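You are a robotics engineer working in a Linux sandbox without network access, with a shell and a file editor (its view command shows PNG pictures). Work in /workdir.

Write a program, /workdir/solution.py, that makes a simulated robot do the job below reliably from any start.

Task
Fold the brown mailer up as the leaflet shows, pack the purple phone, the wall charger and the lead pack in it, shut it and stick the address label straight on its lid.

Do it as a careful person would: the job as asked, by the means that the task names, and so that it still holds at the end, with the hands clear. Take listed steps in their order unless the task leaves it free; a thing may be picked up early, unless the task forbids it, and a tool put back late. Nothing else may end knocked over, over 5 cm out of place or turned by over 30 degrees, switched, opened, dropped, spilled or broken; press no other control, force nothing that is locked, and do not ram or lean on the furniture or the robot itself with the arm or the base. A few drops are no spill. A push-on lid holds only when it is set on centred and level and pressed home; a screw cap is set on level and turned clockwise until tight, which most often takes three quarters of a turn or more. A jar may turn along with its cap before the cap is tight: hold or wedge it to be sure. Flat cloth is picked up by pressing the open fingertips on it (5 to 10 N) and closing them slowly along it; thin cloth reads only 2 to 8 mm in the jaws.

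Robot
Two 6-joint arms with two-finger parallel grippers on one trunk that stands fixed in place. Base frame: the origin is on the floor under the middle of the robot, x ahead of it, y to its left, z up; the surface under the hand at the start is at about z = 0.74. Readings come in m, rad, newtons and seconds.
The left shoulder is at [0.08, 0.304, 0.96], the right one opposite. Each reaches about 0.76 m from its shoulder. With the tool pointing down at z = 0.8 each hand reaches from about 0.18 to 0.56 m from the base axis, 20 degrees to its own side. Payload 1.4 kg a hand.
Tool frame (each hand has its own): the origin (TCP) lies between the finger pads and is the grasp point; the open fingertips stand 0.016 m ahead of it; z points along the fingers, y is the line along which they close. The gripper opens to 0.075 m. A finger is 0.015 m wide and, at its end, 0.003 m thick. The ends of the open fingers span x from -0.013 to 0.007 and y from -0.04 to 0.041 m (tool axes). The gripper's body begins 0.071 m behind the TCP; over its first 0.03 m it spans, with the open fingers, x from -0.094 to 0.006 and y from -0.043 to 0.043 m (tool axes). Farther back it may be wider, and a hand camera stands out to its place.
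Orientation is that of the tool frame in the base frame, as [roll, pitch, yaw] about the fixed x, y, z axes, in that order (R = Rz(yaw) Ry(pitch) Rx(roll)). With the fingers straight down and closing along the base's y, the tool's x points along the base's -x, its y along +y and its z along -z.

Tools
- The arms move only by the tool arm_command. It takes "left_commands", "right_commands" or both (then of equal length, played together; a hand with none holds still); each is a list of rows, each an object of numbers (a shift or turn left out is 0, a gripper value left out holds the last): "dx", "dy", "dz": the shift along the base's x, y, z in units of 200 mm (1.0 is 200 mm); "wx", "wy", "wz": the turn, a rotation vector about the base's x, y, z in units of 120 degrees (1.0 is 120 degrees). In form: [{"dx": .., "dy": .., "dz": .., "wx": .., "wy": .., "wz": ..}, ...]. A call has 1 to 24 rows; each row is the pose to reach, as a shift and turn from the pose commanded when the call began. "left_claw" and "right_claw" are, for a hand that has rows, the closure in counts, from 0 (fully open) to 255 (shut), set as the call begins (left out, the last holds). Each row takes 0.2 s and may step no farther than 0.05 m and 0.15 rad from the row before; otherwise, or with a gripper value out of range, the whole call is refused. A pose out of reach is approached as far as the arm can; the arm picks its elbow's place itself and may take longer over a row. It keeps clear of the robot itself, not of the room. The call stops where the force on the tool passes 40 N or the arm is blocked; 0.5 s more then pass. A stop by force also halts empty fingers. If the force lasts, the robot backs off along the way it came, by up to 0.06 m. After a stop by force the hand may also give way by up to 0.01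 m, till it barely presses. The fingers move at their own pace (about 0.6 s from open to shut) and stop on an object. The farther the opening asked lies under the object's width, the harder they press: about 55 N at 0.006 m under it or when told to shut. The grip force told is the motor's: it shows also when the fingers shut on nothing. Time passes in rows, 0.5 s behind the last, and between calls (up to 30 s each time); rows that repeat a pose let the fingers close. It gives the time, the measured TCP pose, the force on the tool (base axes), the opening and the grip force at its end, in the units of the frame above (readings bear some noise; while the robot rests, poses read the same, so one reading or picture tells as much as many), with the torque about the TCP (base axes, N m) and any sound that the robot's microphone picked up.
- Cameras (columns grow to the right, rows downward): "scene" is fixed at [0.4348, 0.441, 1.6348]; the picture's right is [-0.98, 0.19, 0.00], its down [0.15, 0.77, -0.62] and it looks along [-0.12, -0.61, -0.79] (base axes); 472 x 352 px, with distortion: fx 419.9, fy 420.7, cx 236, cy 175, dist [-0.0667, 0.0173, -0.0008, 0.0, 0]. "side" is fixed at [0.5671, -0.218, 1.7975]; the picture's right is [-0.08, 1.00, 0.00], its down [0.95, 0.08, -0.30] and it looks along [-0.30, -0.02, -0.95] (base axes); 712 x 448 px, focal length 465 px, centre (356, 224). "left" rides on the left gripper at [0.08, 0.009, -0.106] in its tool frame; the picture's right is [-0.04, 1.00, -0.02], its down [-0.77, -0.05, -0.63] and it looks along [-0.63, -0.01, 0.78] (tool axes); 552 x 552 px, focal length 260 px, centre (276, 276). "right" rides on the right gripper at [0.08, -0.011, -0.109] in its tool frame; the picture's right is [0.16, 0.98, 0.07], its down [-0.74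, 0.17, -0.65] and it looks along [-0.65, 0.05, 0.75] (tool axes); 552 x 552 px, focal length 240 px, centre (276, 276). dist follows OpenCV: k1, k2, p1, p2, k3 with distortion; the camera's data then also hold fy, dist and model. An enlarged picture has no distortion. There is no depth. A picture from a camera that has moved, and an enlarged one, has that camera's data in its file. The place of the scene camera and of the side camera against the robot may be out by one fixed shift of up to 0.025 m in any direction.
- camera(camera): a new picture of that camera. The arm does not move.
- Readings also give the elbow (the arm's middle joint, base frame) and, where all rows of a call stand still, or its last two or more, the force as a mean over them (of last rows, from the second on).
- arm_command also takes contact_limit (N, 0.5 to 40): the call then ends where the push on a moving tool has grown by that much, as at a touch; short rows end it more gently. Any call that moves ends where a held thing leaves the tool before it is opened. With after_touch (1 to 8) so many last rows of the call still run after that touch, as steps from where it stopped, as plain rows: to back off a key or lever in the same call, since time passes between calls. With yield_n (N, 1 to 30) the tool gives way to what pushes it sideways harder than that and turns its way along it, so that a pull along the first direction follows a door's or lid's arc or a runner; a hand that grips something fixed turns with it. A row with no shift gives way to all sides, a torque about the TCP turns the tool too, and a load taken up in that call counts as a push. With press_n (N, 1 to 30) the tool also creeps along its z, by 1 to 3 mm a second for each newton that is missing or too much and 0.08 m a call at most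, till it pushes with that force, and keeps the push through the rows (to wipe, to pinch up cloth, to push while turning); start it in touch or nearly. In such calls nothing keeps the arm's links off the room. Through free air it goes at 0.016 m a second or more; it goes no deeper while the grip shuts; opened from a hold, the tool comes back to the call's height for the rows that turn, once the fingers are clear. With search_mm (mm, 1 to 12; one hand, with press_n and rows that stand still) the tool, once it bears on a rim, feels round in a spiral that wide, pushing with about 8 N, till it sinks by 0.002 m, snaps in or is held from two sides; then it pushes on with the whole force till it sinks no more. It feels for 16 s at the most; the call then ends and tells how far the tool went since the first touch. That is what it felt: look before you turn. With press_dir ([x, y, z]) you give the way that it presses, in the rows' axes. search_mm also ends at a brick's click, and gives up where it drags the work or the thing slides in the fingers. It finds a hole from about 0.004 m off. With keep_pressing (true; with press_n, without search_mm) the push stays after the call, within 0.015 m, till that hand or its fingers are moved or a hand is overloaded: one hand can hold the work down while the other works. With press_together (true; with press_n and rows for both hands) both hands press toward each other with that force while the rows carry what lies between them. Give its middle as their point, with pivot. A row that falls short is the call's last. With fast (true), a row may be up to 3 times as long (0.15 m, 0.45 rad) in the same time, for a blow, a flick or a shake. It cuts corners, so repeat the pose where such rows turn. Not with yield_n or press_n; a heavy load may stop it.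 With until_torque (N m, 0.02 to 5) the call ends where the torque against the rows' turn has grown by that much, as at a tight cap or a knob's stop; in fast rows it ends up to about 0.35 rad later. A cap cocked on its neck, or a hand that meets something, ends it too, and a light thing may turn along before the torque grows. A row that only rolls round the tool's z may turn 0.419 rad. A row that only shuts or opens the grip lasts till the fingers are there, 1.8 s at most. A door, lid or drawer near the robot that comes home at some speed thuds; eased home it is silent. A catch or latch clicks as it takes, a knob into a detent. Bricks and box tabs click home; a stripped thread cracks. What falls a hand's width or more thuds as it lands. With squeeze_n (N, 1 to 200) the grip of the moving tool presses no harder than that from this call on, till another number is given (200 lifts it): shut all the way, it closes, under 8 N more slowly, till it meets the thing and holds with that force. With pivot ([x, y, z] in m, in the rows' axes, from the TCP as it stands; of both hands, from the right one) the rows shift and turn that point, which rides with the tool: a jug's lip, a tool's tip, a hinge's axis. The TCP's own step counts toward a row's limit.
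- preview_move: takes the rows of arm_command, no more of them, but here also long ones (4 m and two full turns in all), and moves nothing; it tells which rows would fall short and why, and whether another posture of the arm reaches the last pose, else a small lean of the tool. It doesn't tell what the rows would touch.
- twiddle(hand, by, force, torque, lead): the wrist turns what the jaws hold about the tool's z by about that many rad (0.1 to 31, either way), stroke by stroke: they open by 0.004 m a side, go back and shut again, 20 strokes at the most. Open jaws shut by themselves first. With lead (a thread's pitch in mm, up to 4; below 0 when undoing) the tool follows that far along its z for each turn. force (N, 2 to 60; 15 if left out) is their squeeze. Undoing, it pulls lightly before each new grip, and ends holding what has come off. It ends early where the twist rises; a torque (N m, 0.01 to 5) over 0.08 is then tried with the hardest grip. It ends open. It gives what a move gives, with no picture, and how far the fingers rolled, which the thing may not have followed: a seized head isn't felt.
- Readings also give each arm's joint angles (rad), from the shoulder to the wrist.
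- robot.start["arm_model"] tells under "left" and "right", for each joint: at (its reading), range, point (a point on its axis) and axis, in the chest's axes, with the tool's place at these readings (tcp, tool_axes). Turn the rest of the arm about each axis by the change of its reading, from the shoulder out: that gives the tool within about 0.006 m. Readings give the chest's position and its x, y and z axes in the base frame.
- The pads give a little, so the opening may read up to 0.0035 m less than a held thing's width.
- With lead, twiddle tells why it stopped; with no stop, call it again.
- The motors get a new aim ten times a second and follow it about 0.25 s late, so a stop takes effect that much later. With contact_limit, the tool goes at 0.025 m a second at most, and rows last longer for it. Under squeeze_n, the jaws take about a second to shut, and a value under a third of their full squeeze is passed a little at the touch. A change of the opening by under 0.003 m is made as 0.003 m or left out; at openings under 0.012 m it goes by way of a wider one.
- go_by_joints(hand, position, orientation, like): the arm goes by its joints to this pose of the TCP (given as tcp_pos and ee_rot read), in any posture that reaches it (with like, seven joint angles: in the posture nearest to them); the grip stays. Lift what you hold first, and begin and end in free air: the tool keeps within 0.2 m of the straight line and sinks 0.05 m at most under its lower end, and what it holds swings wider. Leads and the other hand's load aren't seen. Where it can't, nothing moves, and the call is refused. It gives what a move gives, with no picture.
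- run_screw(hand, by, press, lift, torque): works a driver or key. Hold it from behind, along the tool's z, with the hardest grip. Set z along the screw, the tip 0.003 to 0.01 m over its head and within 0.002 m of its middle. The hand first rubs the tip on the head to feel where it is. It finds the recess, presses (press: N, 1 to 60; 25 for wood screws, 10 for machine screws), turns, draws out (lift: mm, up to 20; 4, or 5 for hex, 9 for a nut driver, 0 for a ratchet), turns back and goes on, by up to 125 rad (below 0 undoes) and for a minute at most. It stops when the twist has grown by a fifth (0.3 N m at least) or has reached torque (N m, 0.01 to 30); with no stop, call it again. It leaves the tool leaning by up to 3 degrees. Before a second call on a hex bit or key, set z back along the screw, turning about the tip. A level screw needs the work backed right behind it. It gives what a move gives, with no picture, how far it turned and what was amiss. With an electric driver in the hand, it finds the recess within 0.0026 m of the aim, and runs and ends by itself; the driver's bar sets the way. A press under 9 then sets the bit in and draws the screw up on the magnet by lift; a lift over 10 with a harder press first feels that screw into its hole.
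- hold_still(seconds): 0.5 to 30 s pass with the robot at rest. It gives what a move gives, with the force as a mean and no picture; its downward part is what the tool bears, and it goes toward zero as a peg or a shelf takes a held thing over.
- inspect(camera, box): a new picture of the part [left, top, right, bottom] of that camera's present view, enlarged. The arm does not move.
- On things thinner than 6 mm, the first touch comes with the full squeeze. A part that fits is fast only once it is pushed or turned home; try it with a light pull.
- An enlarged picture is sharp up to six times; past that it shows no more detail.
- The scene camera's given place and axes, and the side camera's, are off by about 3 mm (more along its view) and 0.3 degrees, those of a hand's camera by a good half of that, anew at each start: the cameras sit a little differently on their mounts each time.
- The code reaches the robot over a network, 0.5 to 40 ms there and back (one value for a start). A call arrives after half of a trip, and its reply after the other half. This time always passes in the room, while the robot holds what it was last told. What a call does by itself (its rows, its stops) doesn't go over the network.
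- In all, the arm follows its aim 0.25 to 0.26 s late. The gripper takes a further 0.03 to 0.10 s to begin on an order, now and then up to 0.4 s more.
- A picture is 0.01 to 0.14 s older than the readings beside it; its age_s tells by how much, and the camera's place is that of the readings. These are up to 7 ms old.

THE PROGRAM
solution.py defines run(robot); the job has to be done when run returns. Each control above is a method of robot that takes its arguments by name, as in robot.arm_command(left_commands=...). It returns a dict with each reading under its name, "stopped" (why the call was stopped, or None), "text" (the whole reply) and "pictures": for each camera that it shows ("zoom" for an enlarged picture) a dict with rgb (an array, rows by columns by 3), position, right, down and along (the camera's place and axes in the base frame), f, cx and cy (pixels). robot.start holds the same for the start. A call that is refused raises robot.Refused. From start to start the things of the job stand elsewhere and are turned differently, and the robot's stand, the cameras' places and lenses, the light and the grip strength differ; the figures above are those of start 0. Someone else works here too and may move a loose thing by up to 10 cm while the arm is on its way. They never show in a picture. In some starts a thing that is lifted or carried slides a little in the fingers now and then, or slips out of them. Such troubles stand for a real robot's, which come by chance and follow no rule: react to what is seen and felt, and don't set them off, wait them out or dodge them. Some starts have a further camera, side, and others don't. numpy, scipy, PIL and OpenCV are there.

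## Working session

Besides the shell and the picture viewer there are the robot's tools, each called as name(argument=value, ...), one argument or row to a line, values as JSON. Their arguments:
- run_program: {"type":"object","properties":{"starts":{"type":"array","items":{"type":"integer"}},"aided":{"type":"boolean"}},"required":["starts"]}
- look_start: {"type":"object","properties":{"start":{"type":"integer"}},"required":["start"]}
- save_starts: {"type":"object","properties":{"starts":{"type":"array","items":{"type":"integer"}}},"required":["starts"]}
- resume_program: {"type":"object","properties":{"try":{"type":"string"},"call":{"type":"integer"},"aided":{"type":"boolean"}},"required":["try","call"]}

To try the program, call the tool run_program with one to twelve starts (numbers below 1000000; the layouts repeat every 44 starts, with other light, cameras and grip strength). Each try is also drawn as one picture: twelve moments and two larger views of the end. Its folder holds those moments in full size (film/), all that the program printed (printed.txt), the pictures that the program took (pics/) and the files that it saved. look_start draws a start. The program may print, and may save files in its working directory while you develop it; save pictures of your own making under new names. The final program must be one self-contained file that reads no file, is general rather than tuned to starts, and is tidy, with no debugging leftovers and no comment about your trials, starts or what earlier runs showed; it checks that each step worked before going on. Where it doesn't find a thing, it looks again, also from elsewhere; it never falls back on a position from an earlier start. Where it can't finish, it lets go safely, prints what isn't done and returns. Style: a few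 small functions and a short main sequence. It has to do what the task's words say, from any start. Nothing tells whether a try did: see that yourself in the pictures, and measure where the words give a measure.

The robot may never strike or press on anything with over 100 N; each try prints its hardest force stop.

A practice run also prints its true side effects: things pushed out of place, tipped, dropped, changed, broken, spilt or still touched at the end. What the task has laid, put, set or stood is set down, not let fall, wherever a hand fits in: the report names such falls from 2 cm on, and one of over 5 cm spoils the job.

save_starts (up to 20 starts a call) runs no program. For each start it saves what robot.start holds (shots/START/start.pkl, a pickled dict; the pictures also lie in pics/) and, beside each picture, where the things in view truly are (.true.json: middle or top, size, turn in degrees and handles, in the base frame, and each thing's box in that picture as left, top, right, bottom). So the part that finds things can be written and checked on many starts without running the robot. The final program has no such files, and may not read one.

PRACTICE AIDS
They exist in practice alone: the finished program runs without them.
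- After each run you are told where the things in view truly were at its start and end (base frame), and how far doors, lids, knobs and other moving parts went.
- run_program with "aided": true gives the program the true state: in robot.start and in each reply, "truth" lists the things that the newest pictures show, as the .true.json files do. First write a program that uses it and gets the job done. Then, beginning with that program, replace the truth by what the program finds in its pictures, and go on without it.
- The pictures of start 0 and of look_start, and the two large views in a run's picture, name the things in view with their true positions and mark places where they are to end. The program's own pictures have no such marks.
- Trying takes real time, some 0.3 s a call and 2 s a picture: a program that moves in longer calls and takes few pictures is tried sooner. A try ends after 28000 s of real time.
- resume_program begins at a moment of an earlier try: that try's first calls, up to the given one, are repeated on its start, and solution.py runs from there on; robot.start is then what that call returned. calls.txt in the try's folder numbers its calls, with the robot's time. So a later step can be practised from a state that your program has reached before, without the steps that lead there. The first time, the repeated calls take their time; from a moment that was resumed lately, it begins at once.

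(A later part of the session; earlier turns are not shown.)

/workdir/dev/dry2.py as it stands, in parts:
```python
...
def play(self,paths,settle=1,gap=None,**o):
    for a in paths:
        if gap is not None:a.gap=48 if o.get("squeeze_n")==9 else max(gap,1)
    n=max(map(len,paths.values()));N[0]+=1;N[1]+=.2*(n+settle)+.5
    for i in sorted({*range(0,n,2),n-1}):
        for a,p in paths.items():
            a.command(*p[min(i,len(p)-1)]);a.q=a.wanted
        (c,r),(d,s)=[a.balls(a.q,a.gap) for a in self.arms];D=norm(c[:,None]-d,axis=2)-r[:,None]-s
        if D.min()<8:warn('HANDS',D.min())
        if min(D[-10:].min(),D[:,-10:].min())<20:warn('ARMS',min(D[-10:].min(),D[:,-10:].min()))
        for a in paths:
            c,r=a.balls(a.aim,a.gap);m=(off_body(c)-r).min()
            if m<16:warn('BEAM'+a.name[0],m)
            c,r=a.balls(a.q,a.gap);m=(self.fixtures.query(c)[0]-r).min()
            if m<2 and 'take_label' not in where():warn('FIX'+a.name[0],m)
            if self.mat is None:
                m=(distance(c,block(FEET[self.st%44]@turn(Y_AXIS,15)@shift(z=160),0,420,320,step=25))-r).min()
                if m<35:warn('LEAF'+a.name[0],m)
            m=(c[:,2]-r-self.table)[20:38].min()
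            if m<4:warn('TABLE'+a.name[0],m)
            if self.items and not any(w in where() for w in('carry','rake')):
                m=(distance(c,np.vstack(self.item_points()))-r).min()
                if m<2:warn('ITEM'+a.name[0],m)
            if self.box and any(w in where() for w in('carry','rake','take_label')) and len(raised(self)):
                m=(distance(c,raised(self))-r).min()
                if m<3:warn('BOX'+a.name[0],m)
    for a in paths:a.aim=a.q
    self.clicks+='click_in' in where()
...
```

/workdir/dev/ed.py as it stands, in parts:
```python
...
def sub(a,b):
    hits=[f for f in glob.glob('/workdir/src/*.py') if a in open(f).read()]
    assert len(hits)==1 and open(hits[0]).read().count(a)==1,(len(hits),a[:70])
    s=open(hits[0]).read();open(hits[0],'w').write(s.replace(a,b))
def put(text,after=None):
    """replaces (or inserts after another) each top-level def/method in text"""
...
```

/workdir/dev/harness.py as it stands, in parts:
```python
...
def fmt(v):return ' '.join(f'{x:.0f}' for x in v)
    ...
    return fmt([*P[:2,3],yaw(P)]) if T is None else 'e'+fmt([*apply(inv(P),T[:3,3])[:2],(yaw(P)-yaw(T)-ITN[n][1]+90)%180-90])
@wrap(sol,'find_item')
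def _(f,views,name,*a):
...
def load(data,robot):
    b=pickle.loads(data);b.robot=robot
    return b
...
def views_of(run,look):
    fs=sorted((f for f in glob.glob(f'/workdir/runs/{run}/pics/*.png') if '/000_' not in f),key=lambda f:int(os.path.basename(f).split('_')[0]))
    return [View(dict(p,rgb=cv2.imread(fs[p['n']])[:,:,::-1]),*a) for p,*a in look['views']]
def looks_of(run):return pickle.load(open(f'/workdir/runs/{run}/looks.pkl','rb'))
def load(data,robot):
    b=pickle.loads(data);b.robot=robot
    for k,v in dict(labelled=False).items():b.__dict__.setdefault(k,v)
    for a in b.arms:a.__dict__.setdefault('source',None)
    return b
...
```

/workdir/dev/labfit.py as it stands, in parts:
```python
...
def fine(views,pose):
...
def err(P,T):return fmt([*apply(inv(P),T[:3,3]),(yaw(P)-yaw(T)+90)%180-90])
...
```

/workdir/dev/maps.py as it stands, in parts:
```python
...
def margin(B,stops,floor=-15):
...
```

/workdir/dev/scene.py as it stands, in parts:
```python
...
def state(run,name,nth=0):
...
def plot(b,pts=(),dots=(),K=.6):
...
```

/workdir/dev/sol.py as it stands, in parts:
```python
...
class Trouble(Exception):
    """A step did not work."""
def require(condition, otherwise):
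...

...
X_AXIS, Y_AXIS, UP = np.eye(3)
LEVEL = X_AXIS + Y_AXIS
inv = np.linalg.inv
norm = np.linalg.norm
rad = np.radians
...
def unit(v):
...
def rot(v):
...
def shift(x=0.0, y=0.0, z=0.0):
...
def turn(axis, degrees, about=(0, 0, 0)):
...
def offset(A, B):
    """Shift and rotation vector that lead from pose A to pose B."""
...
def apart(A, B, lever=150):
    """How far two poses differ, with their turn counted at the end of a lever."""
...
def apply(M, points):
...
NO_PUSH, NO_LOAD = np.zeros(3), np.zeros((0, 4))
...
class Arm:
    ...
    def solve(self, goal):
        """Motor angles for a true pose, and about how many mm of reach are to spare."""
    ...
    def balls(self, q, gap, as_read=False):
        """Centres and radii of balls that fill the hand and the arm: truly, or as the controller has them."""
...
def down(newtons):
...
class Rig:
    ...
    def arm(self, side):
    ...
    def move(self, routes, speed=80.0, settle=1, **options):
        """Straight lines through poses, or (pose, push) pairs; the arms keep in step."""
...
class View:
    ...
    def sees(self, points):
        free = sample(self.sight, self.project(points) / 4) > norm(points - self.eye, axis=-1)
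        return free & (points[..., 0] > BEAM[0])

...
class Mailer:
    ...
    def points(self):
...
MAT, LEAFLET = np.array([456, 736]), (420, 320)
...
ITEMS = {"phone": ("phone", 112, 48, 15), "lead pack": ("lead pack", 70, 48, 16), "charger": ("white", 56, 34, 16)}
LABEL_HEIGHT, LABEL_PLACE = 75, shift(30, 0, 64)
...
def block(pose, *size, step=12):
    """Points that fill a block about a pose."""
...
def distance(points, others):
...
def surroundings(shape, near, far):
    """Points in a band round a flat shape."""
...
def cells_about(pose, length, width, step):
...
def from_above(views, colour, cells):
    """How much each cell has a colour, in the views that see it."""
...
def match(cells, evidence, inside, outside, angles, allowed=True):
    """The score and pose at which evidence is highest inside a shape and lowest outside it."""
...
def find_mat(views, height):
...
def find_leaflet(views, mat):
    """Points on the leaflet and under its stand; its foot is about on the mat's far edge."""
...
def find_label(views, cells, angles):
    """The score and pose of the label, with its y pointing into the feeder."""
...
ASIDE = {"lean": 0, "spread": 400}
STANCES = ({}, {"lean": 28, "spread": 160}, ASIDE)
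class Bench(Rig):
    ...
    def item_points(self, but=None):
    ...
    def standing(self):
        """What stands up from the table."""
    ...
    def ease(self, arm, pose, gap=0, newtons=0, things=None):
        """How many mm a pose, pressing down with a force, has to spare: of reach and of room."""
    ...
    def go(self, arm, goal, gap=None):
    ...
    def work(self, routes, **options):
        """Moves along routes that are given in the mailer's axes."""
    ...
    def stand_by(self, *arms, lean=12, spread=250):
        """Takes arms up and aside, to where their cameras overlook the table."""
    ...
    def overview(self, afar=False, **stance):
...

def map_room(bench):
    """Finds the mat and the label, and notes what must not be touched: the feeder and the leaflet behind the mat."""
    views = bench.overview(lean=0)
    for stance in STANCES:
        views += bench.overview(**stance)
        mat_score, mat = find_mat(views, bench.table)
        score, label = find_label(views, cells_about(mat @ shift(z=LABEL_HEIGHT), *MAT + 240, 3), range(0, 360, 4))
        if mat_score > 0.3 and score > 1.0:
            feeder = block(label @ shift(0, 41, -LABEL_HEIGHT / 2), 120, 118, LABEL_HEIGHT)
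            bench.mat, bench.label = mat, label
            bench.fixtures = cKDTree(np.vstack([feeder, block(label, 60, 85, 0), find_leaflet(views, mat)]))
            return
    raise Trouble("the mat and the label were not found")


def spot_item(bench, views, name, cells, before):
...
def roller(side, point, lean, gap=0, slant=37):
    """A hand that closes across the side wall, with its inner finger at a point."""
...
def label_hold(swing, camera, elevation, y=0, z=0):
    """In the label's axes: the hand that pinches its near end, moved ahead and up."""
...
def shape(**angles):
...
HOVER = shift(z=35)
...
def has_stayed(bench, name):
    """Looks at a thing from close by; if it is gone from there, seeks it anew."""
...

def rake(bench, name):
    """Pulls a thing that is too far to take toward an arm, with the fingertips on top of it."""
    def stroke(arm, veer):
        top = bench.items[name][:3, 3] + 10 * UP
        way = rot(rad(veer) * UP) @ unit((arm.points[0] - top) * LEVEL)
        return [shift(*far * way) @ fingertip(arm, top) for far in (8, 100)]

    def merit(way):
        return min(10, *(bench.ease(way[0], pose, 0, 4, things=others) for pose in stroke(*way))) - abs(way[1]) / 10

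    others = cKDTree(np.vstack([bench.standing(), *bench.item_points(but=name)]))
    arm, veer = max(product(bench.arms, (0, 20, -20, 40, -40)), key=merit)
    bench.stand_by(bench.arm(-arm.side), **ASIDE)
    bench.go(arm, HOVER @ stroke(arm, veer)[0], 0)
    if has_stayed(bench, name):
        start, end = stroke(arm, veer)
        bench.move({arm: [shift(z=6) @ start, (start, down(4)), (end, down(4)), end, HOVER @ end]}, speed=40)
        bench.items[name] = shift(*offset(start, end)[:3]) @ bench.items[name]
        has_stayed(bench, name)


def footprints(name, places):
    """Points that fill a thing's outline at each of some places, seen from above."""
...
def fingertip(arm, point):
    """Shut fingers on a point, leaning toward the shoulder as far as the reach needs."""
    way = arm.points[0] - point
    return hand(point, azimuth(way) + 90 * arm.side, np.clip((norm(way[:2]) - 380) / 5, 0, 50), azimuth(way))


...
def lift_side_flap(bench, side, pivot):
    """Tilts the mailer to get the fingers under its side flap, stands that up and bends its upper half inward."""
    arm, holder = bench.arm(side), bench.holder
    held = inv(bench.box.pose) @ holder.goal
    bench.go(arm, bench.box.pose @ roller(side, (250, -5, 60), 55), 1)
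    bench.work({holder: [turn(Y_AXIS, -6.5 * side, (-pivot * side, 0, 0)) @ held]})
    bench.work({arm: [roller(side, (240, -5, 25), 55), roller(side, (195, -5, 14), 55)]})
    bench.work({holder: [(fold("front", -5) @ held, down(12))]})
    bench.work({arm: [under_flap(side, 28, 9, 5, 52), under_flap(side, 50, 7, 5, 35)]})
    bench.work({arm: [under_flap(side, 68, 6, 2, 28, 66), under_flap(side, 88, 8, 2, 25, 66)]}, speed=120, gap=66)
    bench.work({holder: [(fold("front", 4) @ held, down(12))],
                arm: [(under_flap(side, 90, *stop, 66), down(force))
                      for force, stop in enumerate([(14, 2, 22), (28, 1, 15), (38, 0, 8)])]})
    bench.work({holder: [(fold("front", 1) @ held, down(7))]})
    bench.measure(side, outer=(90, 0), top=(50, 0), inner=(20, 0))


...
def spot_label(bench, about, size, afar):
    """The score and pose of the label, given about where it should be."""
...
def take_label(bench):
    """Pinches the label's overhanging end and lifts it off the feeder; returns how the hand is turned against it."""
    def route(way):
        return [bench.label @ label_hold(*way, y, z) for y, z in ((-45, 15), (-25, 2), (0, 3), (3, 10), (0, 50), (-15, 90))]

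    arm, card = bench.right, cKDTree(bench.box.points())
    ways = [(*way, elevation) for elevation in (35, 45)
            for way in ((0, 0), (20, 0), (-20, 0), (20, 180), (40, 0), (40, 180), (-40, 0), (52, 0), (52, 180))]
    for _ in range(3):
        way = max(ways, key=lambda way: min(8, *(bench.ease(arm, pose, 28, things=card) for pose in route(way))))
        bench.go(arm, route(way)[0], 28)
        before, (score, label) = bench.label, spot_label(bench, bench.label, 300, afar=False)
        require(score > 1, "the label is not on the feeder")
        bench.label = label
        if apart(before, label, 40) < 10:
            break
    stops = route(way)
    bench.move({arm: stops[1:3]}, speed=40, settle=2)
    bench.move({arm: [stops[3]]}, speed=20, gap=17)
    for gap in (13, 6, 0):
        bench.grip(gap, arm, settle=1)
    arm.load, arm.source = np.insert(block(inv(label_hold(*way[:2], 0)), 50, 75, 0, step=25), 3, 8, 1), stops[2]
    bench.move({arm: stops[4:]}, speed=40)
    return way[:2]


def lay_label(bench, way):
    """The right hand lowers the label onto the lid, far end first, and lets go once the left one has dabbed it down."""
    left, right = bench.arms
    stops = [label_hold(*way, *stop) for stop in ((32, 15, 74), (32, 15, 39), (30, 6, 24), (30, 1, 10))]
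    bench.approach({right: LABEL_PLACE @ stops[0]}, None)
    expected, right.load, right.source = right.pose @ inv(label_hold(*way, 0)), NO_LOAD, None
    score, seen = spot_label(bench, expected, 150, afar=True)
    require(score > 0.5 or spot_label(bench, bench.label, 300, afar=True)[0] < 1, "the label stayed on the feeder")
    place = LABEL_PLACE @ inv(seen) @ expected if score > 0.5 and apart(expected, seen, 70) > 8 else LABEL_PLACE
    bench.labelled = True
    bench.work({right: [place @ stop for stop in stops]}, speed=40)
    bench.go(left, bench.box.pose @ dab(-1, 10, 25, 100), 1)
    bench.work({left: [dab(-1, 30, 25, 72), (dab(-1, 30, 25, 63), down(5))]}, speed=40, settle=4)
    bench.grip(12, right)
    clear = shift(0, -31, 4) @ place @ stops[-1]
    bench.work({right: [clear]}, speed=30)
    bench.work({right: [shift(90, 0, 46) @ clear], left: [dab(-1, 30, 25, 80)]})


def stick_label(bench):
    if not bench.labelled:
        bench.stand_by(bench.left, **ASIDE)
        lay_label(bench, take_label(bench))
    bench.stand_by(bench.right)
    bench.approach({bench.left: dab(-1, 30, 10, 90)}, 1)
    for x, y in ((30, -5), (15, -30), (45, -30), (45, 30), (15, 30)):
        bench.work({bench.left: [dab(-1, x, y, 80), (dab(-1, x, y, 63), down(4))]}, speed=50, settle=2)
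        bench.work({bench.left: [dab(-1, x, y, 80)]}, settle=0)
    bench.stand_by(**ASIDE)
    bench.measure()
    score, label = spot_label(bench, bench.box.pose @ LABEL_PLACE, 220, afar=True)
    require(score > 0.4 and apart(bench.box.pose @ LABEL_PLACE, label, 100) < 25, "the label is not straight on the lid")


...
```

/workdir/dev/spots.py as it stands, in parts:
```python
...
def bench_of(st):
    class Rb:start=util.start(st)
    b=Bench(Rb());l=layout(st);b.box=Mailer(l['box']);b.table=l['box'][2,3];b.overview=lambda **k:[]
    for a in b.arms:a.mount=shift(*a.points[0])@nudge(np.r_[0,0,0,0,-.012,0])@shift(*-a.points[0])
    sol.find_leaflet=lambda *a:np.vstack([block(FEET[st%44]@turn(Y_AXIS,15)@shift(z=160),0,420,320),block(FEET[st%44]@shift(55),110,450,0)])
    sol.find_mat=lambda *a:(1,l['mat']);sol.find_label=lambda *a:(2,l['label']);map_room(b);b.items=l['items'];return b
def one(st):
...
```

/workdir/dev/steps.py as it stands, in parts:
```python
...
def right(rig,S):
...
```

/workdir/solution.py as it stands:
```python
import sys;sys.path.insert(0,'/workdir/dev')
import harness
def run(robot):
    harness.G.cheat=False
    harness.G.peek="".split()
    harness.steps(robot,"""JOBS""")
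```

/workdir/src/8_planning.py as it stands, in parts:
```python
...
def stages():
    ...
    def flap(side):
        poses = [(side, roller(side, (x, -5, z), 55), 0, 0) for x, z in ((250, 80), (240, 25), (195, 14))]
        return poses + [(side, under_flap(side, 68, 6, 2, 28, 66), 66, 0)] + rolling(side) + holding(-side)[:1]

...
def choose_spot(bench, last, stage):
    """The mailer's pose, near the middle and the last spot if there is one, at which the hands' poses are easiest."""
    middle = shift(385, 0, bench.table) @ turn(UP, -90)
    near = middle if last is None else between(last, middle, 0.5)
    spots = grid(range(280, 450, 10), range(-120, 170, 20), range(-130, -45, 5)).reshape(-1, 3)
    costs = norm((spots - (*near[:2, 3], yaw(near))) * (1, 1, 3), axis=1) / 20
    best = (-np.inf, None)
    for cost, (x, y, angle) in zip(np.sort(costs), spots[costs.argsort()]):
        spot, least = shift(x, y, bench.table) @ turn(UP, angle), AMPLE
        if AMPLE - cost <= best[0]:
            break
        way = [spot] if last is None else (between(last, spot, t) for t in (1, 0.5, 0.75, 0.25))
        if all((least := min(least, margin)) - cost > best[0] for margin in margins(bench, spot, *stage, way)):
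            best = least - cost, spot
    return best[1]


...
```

```bash
cd /workdir && ./py - <<'E'
from ed import *
sub("return free & (points[..., 0] > BEAM[0])","return free & (np.abs(points[..., :2]) > BEAM[:2]).any(-1)")
E
./build; ./py dev/labfit.py 2 take;  ./py dev/labfit.py 40 lay_; ./py dev/labfit.py 40 stick | awk 'c[$1]++<1'
```

```text
105_233 67 take old -4 2 0 13 | 0.45 -4 2 0 12 / 0.00 35 122 0 -11 / 0.45 -4 2 0 12 / 0.19 6 7 0 -8
105_233 68 take old -4 2 0 14 | 0.61 2 3 0 -1 / 0.00 35 122 0 -10 / 0.61 2 3 0 -1 / 0.17 5 5 0 -5
105_88 80 take old -1 3 0 0 | 0.75 -1 4 0 -1 / 0.72 -1 4 0 -1 / 0.71 0 4 0 -1 / 0.72 0 4 0 -1
091_49 70 lay_ old 4 0 -1 2 | 0.63 4 -1 -1 1 / 0.66 4 0 -1 1 / 0.68 4 6 -1 3
101_55 79 lay_ old -1 8 -1 -2 | 0.55 1 8 -1 1 / 0.51 -3 6 -1 -7 / 0.67 1 8 -1 1
101_60 79 lay_ old 0 7 -3 0 | 0.62 -1 7 -3 -1 / 0.62 1 8 -3 4 / 0.69 -1 7 -3 -1
102_90 83 lay_ old 2 5 -1 2 | 0.64 2 6 -1 1 / 0.62 2 8 -1 3 / 0.74 2 6 -1 1
102_95 75 lay_ old 1 1 -3 2 | 0.58 0 1 -3 0 / 0.69 3 1 -3 5 / 0.71 -1 7 -3 -0
104_107 70 lay_ old -1 1 -3 -1 | 0.63 -2 0 -3 -2 / 0.82 -3 0 -3 -2 / 0.69 0 8 -3 0
104_118 81 lay_ old -5 5 -1 -3 | 0.52 -5 3 -1 -2 / 0.60 -8 -6 -1 -10 / 0.68 -5 10 -1 -2
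104_98 75 lay_ old 0 -1 -2 -1 | 0.61 -1 -1 -2 -1 / 0.68 -2 -1 -2 -2 / 0.69 -1 7 -2 -1
105_106 91 lay_ old -2 2 -3 -1 | 0.62 -1 2 -3 0 / 0.67 -3 0 -3 -4 / 0.68 -1 2 -3 1
105_221 87 lay_ old -2 3 -4 -5 | 0.58 -2 3 -4 -4 / 0.58 -2 3 -4 -4
105_227 266 lay_ old -4 -21 -2 -14 | 0.45 -6 8 -2 -7 / 0.45 -6 8 -2 -7
105_233 70 lay_ old 5 -18 -2 35 | 0.24 2 -6 -2 15 / 0.24 2 -6 -2 15
105_233 71 lay_ old -283 272 48 5 | 0.07 -392 130 48 -11 / 0.07 -392 130 48 -11
105_88 82 lay_ old 1 0 -4 1 | 0.69 2 0 -4 2 / 0.75 1 0 -4 2 / 0.69 2 1 -4 2
091_49 74 stic old 9 16 42 -7 | 0.34 9 32 42 -6 / 0.68 9 32 42 -6 / 0.51 -3 2 42 3
101_55 82 stic old -1 0 -2 0 | 0.77 -1 0 -2 -1 / 0.90 -3 0 -2 1 / 0.93 0 1 -2 1
101_60 82 stic old 1 0 -2 -1 | 0.65 1 1 -2 0 / 0.41 2 1 -2 -2 / 0.92 1 1 -2 0
102_90 86 stic old 2 3 -1 0 | 0.91 1 3 -1 -1 / 0.91 1 3 -1 -1 / 0.91 2 3 -1 1
102_95 78 stic old 0 0 -2 0 | 0.71 0 -1 -2 -1 / 0.78 3 -2 -2 -3 / 0.89 -1 1 -2 -1
104_107 73 stic old -1 0 -2 1 | 0.79 -1 0 -2 0 / 0.87 -2 -2 -2 2 / 0.95 0 0 -2 -0
104_118 84 stic old -3 3 -1 -1 | 0.92 -3 3 -1 -2 / 0.00 35 123 -1 -25 / 0.92 -3 3 -1 -2
104_98 78 stic old -1 -2 -1 2 | 0.78 0 -2 -1 1 / 0.88 -2 -3 -1 1 / 0.91 2 1 -1 1
105_106 94 stic old -1 -1 -2 -1 | 0.90 -1 -1 -2 0 / 0.18 -7 -1 -2 -1 / 0.92 -1 -1 -2 0
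105_221 90 stic old -72 0 -1 2 | 0.00 -26 92 -1 -22 / 0.00 -26 92 -1 -22
105_227 271 stic old -29 64 -1 -10 | 0.00 47 97 -1 -13 / 0.00 47 97 -1 -13
105_233 74 stic old 3 -2 -2 0 | 0.06 3 -4 -2 -1 / 0.06 3 -4 -2 -1
105_88 85 stic old 2 -3 -2 -2 | 0.87 3 -1 -2 -3 / 0.87 1 -2 -2 -3 / 0.76 3 -1 -2 -3
```

```bash
cd /workdir && ./py - <<'E'
from labfit import *
for d in sorted(glob.glob('/workdir/runs/1*/looks.pkl')):
    run=d.split('/')[-2];L=looks_of(run)
    for i,l in enumerate(L):
        if l['kind']=='label' and 'lay_' in l['where']:
            t=l['truth']['address label'];T=shift(*np.array(t['centre'])*1e3+l['W'])@turn(UP,t['yaw']);V=views_of(run,l)
            o=f"{run[9:]} t{t['tilt']} p{np.degrees(np.arccos(l['pose'][2,2])):.0f} eye{fmt(unit(apply(inv(l['pose']),V[0].eye))*10)}"
            for k in(0,5,10,15):
                s,P=fine(V[:1],l['pose']@turn(X_AXIS,-k,(0,-20,0)));o+=f' / {s:.2f} {err(P,T)}'
            print(o);break
E
```

```text
55 t39 p32 eye8 -5 4 / 0.51 -3 6 -1 -7 / 0.68 2 -1 1 1 / 0.66 7 -13 4 6 / 0.65 12 -34 6 11
60 t38 p32 eye-5 -7 5 / 0.62 1 8 -3 4 / 0.72 -0 -0 -1 -0 / 0.71 -4 -12 2 -3 / 0.67 -7 -31 4 -6
90 t38 p32 eye-4 -6 7 / 0.62 2 8 -1 3 / 0.75 0 3 1 1 / 0.74 -2 -5 4 -1 / 0.74 -4 -16 6 -3
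95 t38 p32 eye-8 -0 6 / 0.69 3 1 -3 5 / 0.77 1 -0 -1 -0 / 0.71 -3 -2 0 -3 / 0.63 -5 -6 2 -7
107 t38 p32 eye5 -0 9 / 0.82 -3 0 -3 -2 / 0.83 -2 1 -1 -0 / 0.80 -0 -1 1 2 / 0.74 1 -2 3 4
118 t38 p32 eye8 -3 5 / 0.60 -8 -6 -1 -10 / 0.73 -5 1 1 -1 / 0.69 -1 -6 3 3 / 0.68 3 -12 5 8
98 t38 p32 eye7 1 7 / 0.68 -2 -1 -2 -2 / 0.72 0 -2 -0 1 / 0.73 1 -2 1 3 / 0.72 3 -4 3 6
106 t37 p32 eye5 -5 7 / 0.67 -3 0 -3 -4 / 0.80 -2 -3 -1 0 / 0.74 -0 -10 1 2 / 0.69 2 -19 3 5
221 t39 p33 eye8 -2 5 / 0.58 -2 3 -4 -4 / 0.73 1 -1 -2 0 / 0.64 4 -7 0 5 / 0.56 8 -17 2 7
227 t39 p33 eye9 -3 4 / 0.45 -6 8 -2 -7 / 0.60 -4 5 -2 -1 / 0.47 -3 -2 -2 3 / 0.36 -3 -13 -2 3
233 t37 p32 eye-9 -0 5 / 0.24 2 -6 -2 15 / 0.24 9 30 -2 45 / 0.24 9 31 -2 43 / 0.24 22 28 -2 53
88 t38 p32 eye-5 -1 9 / 0.75 1 -0 -4 2 / 0.79 -1 -1 -3 -1 / 0.77 -2 -2 -1 -1 / 0.75 -2 -6 1 -3
```

```bash
cd /workdir && ./py - <<'E'
from ed import *
put('''def label_shape():
    """Points that fill the label, and those of its white margin."""
    label = block(np.eye(4), 59, 84, 0, step=1)
    return label, label[(np.abs(label[:, :2]) > (24, 37)).any(1)]
''','find_item')
put('''def find_feeder(views, mat):
    """The score and rough pose of the label on its dark feeder, with its y pointing into that."""
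    (label, margin), feeder = label_shape(), block(shift(y=45), 110, 100, 0, step=1)
    cells = cells_about(mat @ shift(z=LABEL_HEIGHT), *MAT + 240, 3)
    evidence = from_above(views, "white", cells) - from_above(views, "dark", cells)
    return match(cells, evidence, margin, feeder[distance(feeder, label) > 0.9], range(0, 360, 4))
''','label_shape')
put('''def find_label(views, about, size):
    """The score and exact pose of the label near a pose, by the view that shows it best."""
    (label, margin), cells = label_shape(), cells_about(about, size, size, 1.2)
    band = surroundings(label, 1, 7)
    return max((match(cells, from_above([view], "white", cells), margin, band, range(-30, 31)) for view in views),
               key=lambda found: found[0])
''')
put('''def map_room(bench):
    """Finds the mat and the label, and notes what must not be touched: the feeder and the leaflet behind the mat."""
    views = bench.overview(lean=0)
    for stance in STANCES:
        views += bench.overview(**stance)
        mat_score, mat = find_mat(views, bench.table)
        feeder_score, about = find_feeder(views, mat)
        score, label = find_label(views, about, 170)
        if mat_score > 0.3 and feeder_score > 1 and score > (0.4 if stance is ASIDE else 0.7):
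            feeder = block(label @ shift(0, 41, -LABEL_HEIGHT / 2), 120, 118, LABEL_HEIGHT)
            bench.mat, bench.label = mat, label
            bench.fixtures = cKDTree(np.vstack([feeder, block(label, 60, 85, 0), find_leaflet(views, mat)]))
            return
    raise Trouble("the mat and the label were not found")
''')
put('''def spot_label(bench, about, size):
    """The score and pose of the label in new pictures, given about where it should be."""
    return find_label(bench.cameras.views(block(about, size, size, 0)), about, size)
''')
sub('''        before, (score, label) = bench.label, spot_label(bench, bench.label, 300, afar=False)
        require(score > 1, "the label is not on the feeder")
        bench.label = label
        if apart(before, label, 40) < 10:
            break
    stops = route(way)
''','''        score, label = spot_label(bench, bench.label, 200)
        if score > 0.3 and apart(bench.label, label, 40 * (score > 0.7)) < 12:
            break
        map_room(bench)
    else:
        raise Trouble("the label is not on the feeder")
    bench.label = label if score > 0.7 else bench.label
    stops = route(way)
''')
put('''def label_slip(bench, way):
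    """How the label has shifted in the fingers, in its own axes; it droops a little there."""
    expected = bench.right.pose @ inv(label_hold(*way, 0)) @ turn(X_AXIS, -5, (0, -20, 0))
    for stance in STANCES[::-1]:
        bench.stand_by(bench.left, **stance)
        score, seen = spot_label(bench, expected, 170)
        if score > 0.6:
            return inv(expected) @ seen
    require(score > 0.3, "the label is not in the fingers")
    return np.eye(4)
''','take_label')
sub('''    expected, right.load, right.source = right.pose @ inv(label_hold(*way, 0)), NO_LOAD, None
    score, seen = spot_label(bench, expected, 150, afar=True)
    require(score > 0.5 or spot_label(bench, bench.label, 300, afar=True)[0] < 1, "the label stayed on the feeder")
    place = LABEL_PLACE @ inv(seen) @ expected if score > 0.5 and apart(expected, seen, 70) > 8 else LABEL_PLACE
    bench.labelled = True
''','''    slip = label_slip(bench, way)
    place = LABEL_PLACE @ inv(slip) if apart(slip, np.eye(4), 70) > 8 else LABEL_PLACE
    bench.labelled, right.load, right.source = True, NO_LOAD, None
''')
sub('''    score, label = spot_label(bench, bench.box.pose @ LABEL_PLACE, 220, afar=True)''','''    score, label = spot_label(bench, bench.box.pose @ LABEL_PLACE, 220)''')
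put('''def rake(bench, name):
    """Pulls a thing that is too far to take toward an arm, with the fingertips hooked over its far edge."""
    def stroke(arm, veer, beyond):
        pose = bench.items[name]
        way = rot(rad(veer) * UP) @ unit((arm.points[0] - pose[:3, 3]) * LEVEL)
        edge = 0.5 / np.max(np.abs(way @ pose[:3, :2]) / ITEMS[name][1:3])
        hook = fingertip(arm, pose[:3, 3] - (edge + beyond) * way + (10 - beyond / 2) * UP)
        return hook, shift(*(100 + beyond) * way) @ hook

    def merit(way):
        return min(6, *(bench.ease(way[0], pose, 0, 3, others) for pose in stroke(*way))) - abs(way[1]) / 10 + way[2]

    others = cKDTree(np.vstack([bench.standing(), *bench.item_points(but=name)]))
    arm, *way = max(product(bench.arms, (0, 20, -20, 40, -40), (16, 12, 8)), key=merit)
    bench.stand_by(bench.arm(-arm.side), **ASIDE)
    bench.go(arm, HOVER @ stroke(arm, *way)[0], 0)
    if has_stayed(bench, name):
        start, end = stroke(arm, *way)
        bench.move({arm: [shift(z=6) @ start, (start, down(2.5)), (end, down(2.5)), end, HOVER @ end]}, speed=40)
        bench.items[name] = shift(*offset(start, end)[:3]) @ bench.items[name]
        has_stayed(bench, name)
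''')
sub("np.clip((norm(way[:2]) - 380) / 5, 0, 50)","np.interp(norm(way[:2]), (380, 630, 690, 740), (0, 50, 50, 60))")
E
sed -i 's/^@wrap(sol,.find_label.)/@wrap(sol,"find_label")/' dev/harness.py
sed -i "s/sol.find_label=lambda \*a:(2,l\['label'\])/sol.find_feeder=sol.find_label=lambda *a:(2,l['label'])/" dev/spots.py dev/dry2.py
./build && ./py dev/dry2.py "quick;bring_blank" 2 7 9 14 20 23 40 51 84 53; ./py dev/spots.py 30 8 10 19; ./last 118 400 452 105 | cut -c1-150 | tail -22
```

```text
7 RLrrRs  
9 LLsrL  
2 RRLsssR  
20 LLsrL  
14 RLRs  
40 LrLsR  
23 RRrLsR  
51 RLrrRs  
53 LLsrL  
84 LrLsR  
30 41s |33,12,70|32,10,85|31,8,95|40,16,60|39,14,75|39,14,85|44,16,90 5@7|41,16,85|36,16,95 -6@1|34,6,90|37,4,90
8 9s |38,4,95|37,4,95|38,4,95|33,2,85|35,2,90|37,2,95|35,10,105|38,14,80|37,2,95|38,0,90|38,0,90
10 19s |33,6,70|32,6,85|33,6,85|36,10,70|36,6,80|36,6,90|39,14,85|40,12,85|39,16,60 0@1|36,6,75|39,4,85
19 3s |36,4,85|35,6,90|36,4,85|35,2,80|36,2,85|37,2,90|35,2,110|35,-2,100|36,2,90|37,2,90|38,2,90
MOVED 425 address label -2 0 0
NEAR 426 raise_sid/fold_ear7 6
#426 fold_ear7 F=88 B=87 rbe=151 |r g0/42 f0 1 -1 p55 33 19
#427 fold_ear8 rbe=86 |r g0/42 f-1 1 -1 p121 18 87
#431 fold_ear9 LOOK50 [410 163 -84] : e1 -3 -1 q0.87 ~
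#434 fold_ear7 rfe=153 |r g0/43 f0 0 1 p56 -31 29
#435 fold_ear8 rfe=87 |r g0/42 f-1 0 -1 p123 -18 84
#439 fold_ear9 LOOK51 [410 163 -84] : e1 -1 -1 q0.76 ~
#440 hold16 [391 121 -94] |l g1/55 f-1 0 1 p-52 -56 46
#441 hold17 |l g1/55 f0 0 -11 p-54 -57 45
#445 hold18 LOOK52 [391 121 -94] : e-0 -2 -1 q0.74 ~
MOVED 446 label feeder -2 0 0
NEAR 447 raise_sid/lift_side_4 -2
#448 lift_side_5 [391 125 -94 t6] |l g1/55 f1 0 -1 p-57 -56 40
 ! stopped in row 7 (right hand): the force on the tool passed its limit at 41 N (the readings are from after the stop); the commande
NEAR 449 raise_sid/lift_side_6 -9
#449 lift_side_6 [391 124 -94 t6] |r g0/0 f0 0 0 p214 8 43
TROUBLE in fold_right_side 449 Trouble: stopped in row 7 (right hand): the force on the tool passed its limit at 41 N (the readings are from after the
#450 let_go4 |l g1/54 f0 0 0 p-58 -57 40
#451 let_go4 [392 128 -93] |l g30/0 f0 0 0 p-55 -57 51
#452 let_go4 |l g30/0 f1 -1 0 p-81 -51 88
NEAR 453 achieve/let_go4 -2
```

```bash
cd /workdir && ./py - <<'E'
from scene import *
b=state('105_start118','trouble')
print({k:fmt([*v[:2,3],yaw(v)]) for k,v in b.spots.items()},fmt([*b.label[:2,3],yaw(b.label)]))
a=b.right;ims=[]
for p in [(250,-5,80),(240,-5,25),(195,-5,14)]:
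    q,sp=a.solve(b.spots['right flap']@roller(1,p,55));c,r=a.balls(q,0);d=b.fixtures.query(c)[0]-r;i=d.argmin()
    print(fmt(np.degrees(q)),sp,i,fmt(c[i]),r[i],d[i]);
    if p[0]==240:ims.append(plot(b,dots=c))
print(fmt(np.degrees(a.low)),fmt(np.degrees(a.high)))
cv2.imwrite('/tmp/m.png',np.hstack(ims))
E
```

```text
{'front lift': '330 100 -65', 'front crease': '290 100 -80', 'back lift': '310 80 -90', 'back crease': '410 160 -55', 'left ears': '370 120 -75', 'left flap': '380 140 -85', 'left roll': '440 160 -90', 'right ears': '410 160 -85', 'right flap': '390 120 -95', 'packing': '370 40 -95', 'lid': '380 40 -90'} 395 -208 -61
10 20 164 -66 57 52 37.564263246975216 12 367 -154 837 6.0 15.524310072053044
12 44 161 -87 60 54 3.1307714865935754 19 383 -209 821 11.0 -6.335886651518292
23 47 157 -88 69 59 -0.9557366022459934 23 352 -178 790 13.0 -5.737681988698055
-148 -88 2 -88 2 -118 173 118 175 88 178 118
```

View /tmp/m.png

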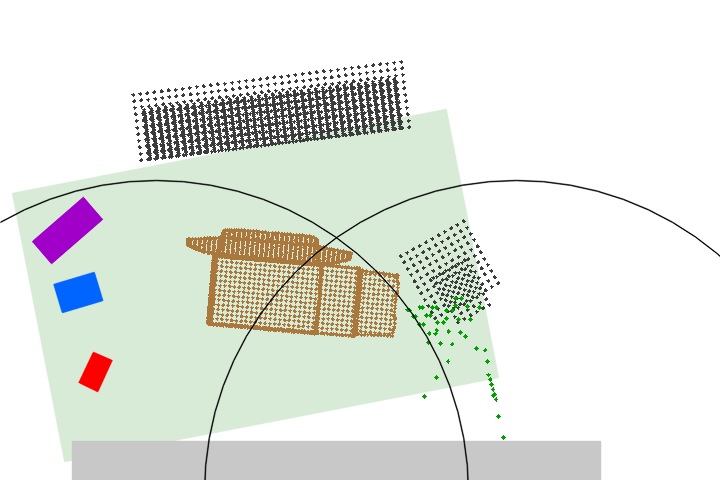

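```bash
cd /workdir && cp -r src old/src_106 && ./py - <<'E'
from ed import *
sub("range(-120, 170, 20)","range(-120, 210, 20)")
E
./build; ./py dev/spots.py 30 10; sed -i 's/roller(side, (x, -5, z), 55)/roller(side, (x, -5, z), 47)/' src/8_planning.py; ./build; ./py dev/spots.py 30 10 8 18 21 31
```

```text
30 38s |33,12,70|32,10,85|31,8,95|41,18,55|40,14,70|40,14,80|39,20,85|41,16,85|36,16,95 -6@1|34,6,90|37,4,90
10 21s |33,6,70|32,6,85|33,6,85|36,10,70|36,6,80|36,6,90|39,14,85|40,12,85|33,20,75|33,8,75|39,4,85
30 38s |33,12,70|32,10,85|31,8,95|41,18,55|40,14,70|40,14,80|39,20,85|41,16,85|36,18,95 4@1|34,6,90|37,4,90
10 20s |33,6,70|32,6,85|33,6,85|36,10,70|36,6,80|36,6,90|39,14,85|40,12,85|37,18,70|36,6,75|39,2,85
8 8s |38,4,95|37,4,95|38,4,95|33,2,85|35,0,90|36,0,95|35,10,105|38,14,80|37,8,95|37,4,90|38,2,90
18 13s |34,20,80|28,18,85|29,8,85|34,4,80|36,2,85|37,0,90|38,0,90|38,0,90|38,0,90|38,0,90|40,0,90
21 16s |32,12,65|28,12,80|29,8,80|34,4,80|36,2,85|37,0,90|36,2,110|34,8,90|40,8,100|39,2,95|40,0,90
31 15s |34,20,80|28,20,85|28,10,85|33,4,80|36,2,85|37,0,90|38,0,90|38,0,90|41,2,80|40,2,85|39,2,85
```

```bash
cd /workdir && ./py - <<'E'
from ed import *
put('''def flap_entry(side):
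    """Shut fingers that come down beside the side flap and slip under its raised edge."""
    return [roller(side, (x, -5, z), 47) for x, z in ((245, 70), (238, 20), (199, 11))]
''','roller')
sub('''        poses = [(side, roller(side, (x, -5, z), 47), 0, 0) for x, z in ((250, 80), (240, 25), (195, 14))]
''','''        poses = [(side, pose, 0, 0) for pose in flap_entry(side)]
''')
sub('''    bench.go(arm, bench.box.pose @ roller(side, (250, -5, 60), 55), 1)
    bench.work({holder: [turn(Y_AXIS, -6.5 * side, (-pivot * side, 0, 0)) @ held]})
    bench.work({arm: [roller(side, (240, -5, 25), 55), roller(side, (195, -5, 14), 55)]})
''','''    bench.go(arm, bench.box.pose @ flap_entry(side)[0], 1)
    bench.work({holder: [turn(Y_AXIS, -7.5 * side, (-pivot * side, 0, 0)) @ held]})
    bench.work({arm: flap_entry(side)})
''')
E
./build; ./py dev/spots.py | grep '@' | sed -E 's/\|[0-9,-]+\|/|/g; s/\|[0-9,-]+\|/|/g; s/\|[0-9,-]+\|/|/g'; ./do JOBS
```

```text
30 37s |41,16,85|36,18,95 4@1|37,4,90
```

```bash
cd /workdir && cp dev/sol.py solution.py
```

```text
(no output)
```

run_program(
  starts=[317],
)

```text
start 317: the program ran to its end; ended at 1299 s after 1001 calls; force stops 0; side effects: return label is still touched; picture: runs/106_start317/film.png
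truly, at the start (base frame, m): brown mailer middle [0.357, 0.018, 0.745], turned -107.0 degrees; purple phone middle [0.411, 0.258, 0.753], turned -94.0 degrees; brown mailer inside top [0.361, 0.017, 0.746], turned -107.0 degrees; wall charger middle [0.671, 0.123, 0.752], turned 64.0 degrees; lead pack middle [0.581, 0.159, 0.752], turned -170.0 degrees; address label middle [0.462, -0.362, 0.819], turned -66.0 degrees; brown mailer right wall top middle [0.311, -0.13, 0.745], turned to -0.0 degrees (shut 90.0, open 0.0); brown mailer right outer wall middle [0.321, -0.098, 0.745], turned to -0.0 degrees (shut 90.0, open 0.0); brown mailer right inner wall middle [0.301, -0.161, 0.745], turned to -0.0 degrees (shut 90.0, open 0.0); brown mailer right front ear middle [0.242, -0.064, 0.745], turned to -0.0 degrees (shut 90.0, open 0.0); brown mailer right back ear middle [0.405, -0.115, 0.745], turned to -0.0 degrees (shut 90.0, open 0.0); brown mailer front wall middle [0.274, 0.044, 0.745], turned to 0.0 degrees (shut 90.0, open 0.0); brown mailer back wall middle [0.44, -0.007, 0.745], turned to -0.0 degrees (shut 90.0, open 0.0); brown mailer right lid wing middle [0.492, -0.134, 0.745], turned to 0.0 degrees (shut 90.0, open 0.0); brown mailer lid middle [0.522, -0.033, 0.745], turned to -0.0 degrees (shut 90.0, open 0.0); label feeder middle [0.499, -0.346, 0.782], turned -66.0 degrees
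truly, at the end (base frame, m): brown mailer middle [0.368, 0.057, 0.745], turned -87.0 degrees; purple phone middle [0.359, 0.053, 0.754], turned -2.0 degrees; brown mailer inside top [0.372, 0.057, 0.746], turned -87.0 degrees; wall charger middle [0.36, 0.067, 0.785], turned 88.0 degrees; lead pack middle [0.359, 0.053, 0.769], turned 87.0 degrees; address label middle [0.304, -0.232, 0.993], turned -153.0 degrees; brown mailer left wall top middle [0.363, 0.145, 0.808], turned to 87.3 degrees (shut 90.0, open 0.0); brown mailer left front ear middle [0.331, 0.143, 0.775], turned to 89.5 degrees (shut 90.0, open 0.0); brown mailer left lid wing middle [0.363, 0.135, 0.783], turned to 100.3 degrees (shut 90.0, open 0.0); brown mailer left outer wall middle [0.363, 0.147, 0.777], turned to 89.6 degrees (shut 90.0, open 0.0); brown mailer left inner wall middle [0.363, 0.142, 0.777], turned to 92.3 degrees (shut 90.0, open 0.0); brown mailer left back ear middle [0.394, 0.147, 0.774], turned to 89.5 degrees (shut 90.0, open 0.0); brown mailer lid middle [0.368, 0.056, 0.806], turned to 90.4 degrees (shut 90.0, open 0.0); brown mailer right wall top middle [0.373, -0.032, 0.807], turned to 88.9 degrees (shut 90.0, open 0.0); brown mailer tuck flap middle [0.314, 0.054, 0.776], turned to 89.2 degrees (shut 90.0, open 0.0); brown mailer front wall middle [0.312, 0.053, 0.776], turned to 89.2 degrees (shut 90.0, open 0.0)
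truly, parts that move: brown mailer right wall top turns from 90 (shut) to 0 (open) degrees: -0 at the start, -0 to 104 on the way, 88.9 at the end; brown mailer right outer wall turns from 90 (shut) to 0 (open) degrees: -0 at the start, -0 to 90.4 on the way, 89.6 at the end; brown mailer right inner wall turns from 90 (shut) to 0 (open) degrees: -0 at the start, -0 to 95.2 on the way, 91.1 at the end; brown mailer right front ear turns from 90 (shut) to 0 (open) degrees: -0 at the start, -15.4 to 152.6 on the way, 89.5 at the end; brown mailer right back ear turns from 90 (shut) to 0 (open) degrees: -0 at the start, -6.1 to 149.3 on the way, 89.5 at the end; brown mailer front wall turns from 90 (shut) to 0 (open) degrees: 0 at the start, 0 to 148.3 on the way, 89.2 at the end; brown mailer back wall turns from 90 (shut) to 0 (open) degrees: -0 at the start, -2 to 148.4 on the way, 91.1 at the end; brown mailer right lid wing turns from 90 (shut) to 0 (open) degrees: 0 at the start, -1.8 to 162.5 on the way, 94 at the end
Trouble: the lid's wings do not stay folded
Trouble: the label is not in the fingers
Trouble: the mat and the label were not found
Trouble: the mat and the label were not found
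Trouble: the mat and the label were not found
Trouble: the mat and the label were not found
Trouble: the mat and the label were not found
Not done: sticking the label on
```

```bash
cd /workdir && grep -rl "return label" runs/*/printed.txt shots/*/pics/*.true.json start0 2>/dev/null | head; ls runs/106_start317/pics | grep png | wc -l; ls runs/106_start317/film; ./py - <<'E'
import glob,os,cv2,json,numpy as np
fs=sorted(glob.glob('/workdir/runs/106_start317/pics/*.png'),key=lambda f:int(os.path.basename(f).split('_')[0]))
print([os.path.basename(f) for f in fs[-3:]])
for i,f in enumerate(fs):
    j=json.load(open(f[:-3]+'json'))
    if i>len(fs)-260 and j['position'][2]<1.0 and j['position'][1]<-.3:print(i,os.path.basename(f),j['position'])
E
```

```text
510
00_0s.png
01_46s.png
02_93s.png
03_149s.png
04_223s.png
05_314s.png
06_440s.png
07_612s.png
08_798s.png
09_988s.png
10_1156s.png
11_1299s.png
['1049_zoom.png', '1050_zoom.png', '1051_zoom.png']
351 775_zoom.png [0.2918, -0.4732, 0.9196]
379 827_zoom.png [0.2946, -0.4711, 0.9222]
407 876_zoom.png [0.2936, -0.4716, 0.9212]
435 925_zoom.png [0.2937, -0.4712, 0.9216]
463 974_zoom.png [0.2931, -0.4714, 0.9217]
491 1023_zoom.png [0.2935, -0.4712, 0.9212]
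```

```bash
cd /workdir && cat > dev/pics.py <<'E'
# ./py dev/pics.py RUN "indices" width cols
import glob,os,cv2,sys,numpy as np
run,idx,w,cols=sys.argv[1],eval(sys.argv[2]),int(sys.argv[3]),int(sys.argv[4])
fs=sorted(glob.glob(f'/workdir/runs/{run}/pics/*.png'),key=lambda f:int(os.path.basename(f).split('_')[0]));ims=[]
for i in idx:
    im=cv2.imread(fs[i]);k=w/max(im.shape[:2]);im=cv2.resize(im,None,fx=k,fy=k,interpolation=cv2.INTER_AREA);ims.append(np.pad(im,((0,w-im.shape[0]),(0,w-im.shape[1]),(0,0))))
ims+=[0*ims[0]]*(-len(ims)%cols);cv2.imwrite('/tmp/m.png',np.vstack([np.hstack(ims[i:i+cols]) for i in range(0,len(ims),cols)]))
E
./py dev/pics.py 106_start317 "[351,352,353,354,358,359,360,361,362,366]" 280 5
```

```text
(no output)
```

View /tmp/m.png

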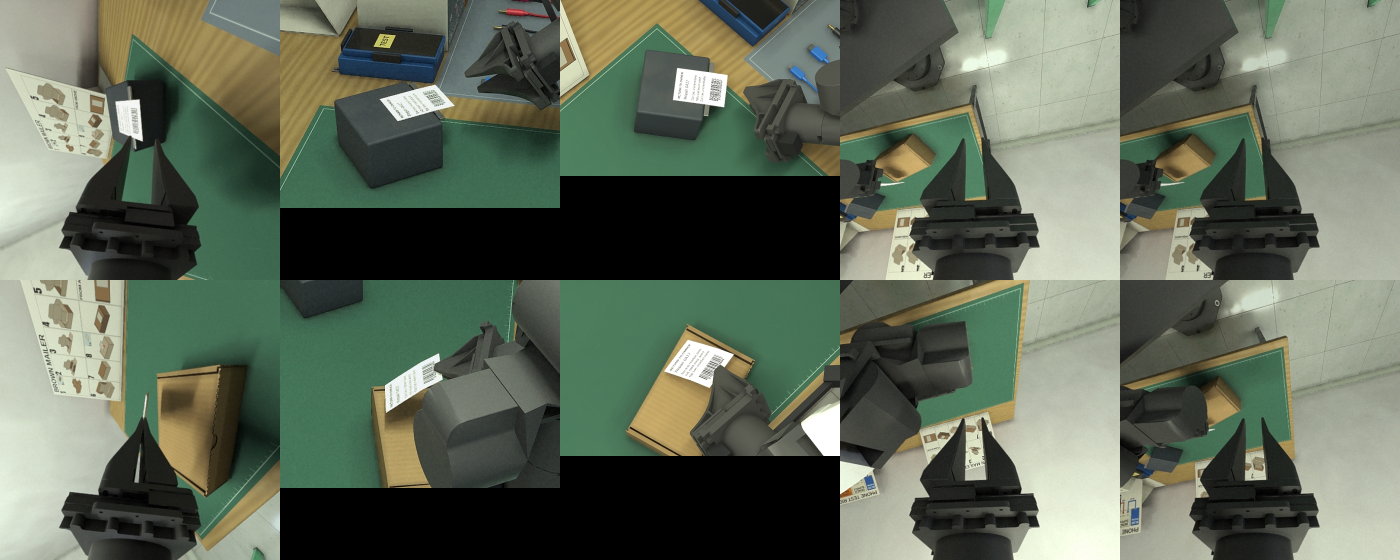

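```bash
cd /workdir && ./py - <<'E'
from ed import *
put('''def label_slip(bench, way):
    """How the label has shifted in the fingers, in its own axes; it droops a little there."""
    expected = bench.right.pose @ inv(label_hold(*way, 0)) @ turn(X_AXIS, -5, (0, -20, 0))
    for stance in (ASIDE, {}):
        bench.stand_by(bench.left, **stance)
        score, seen = spot_label(bench, expected, 170)
        if score > 0.55:
            return inv(expected) @ seen
    require(spot_label(bench, bench.label, 200)[0] < 0.5, "the label stayed on the feeder")
    return np.eye(4)
''')
E
./build; ./do JOBS
```

```text
(no output)
```

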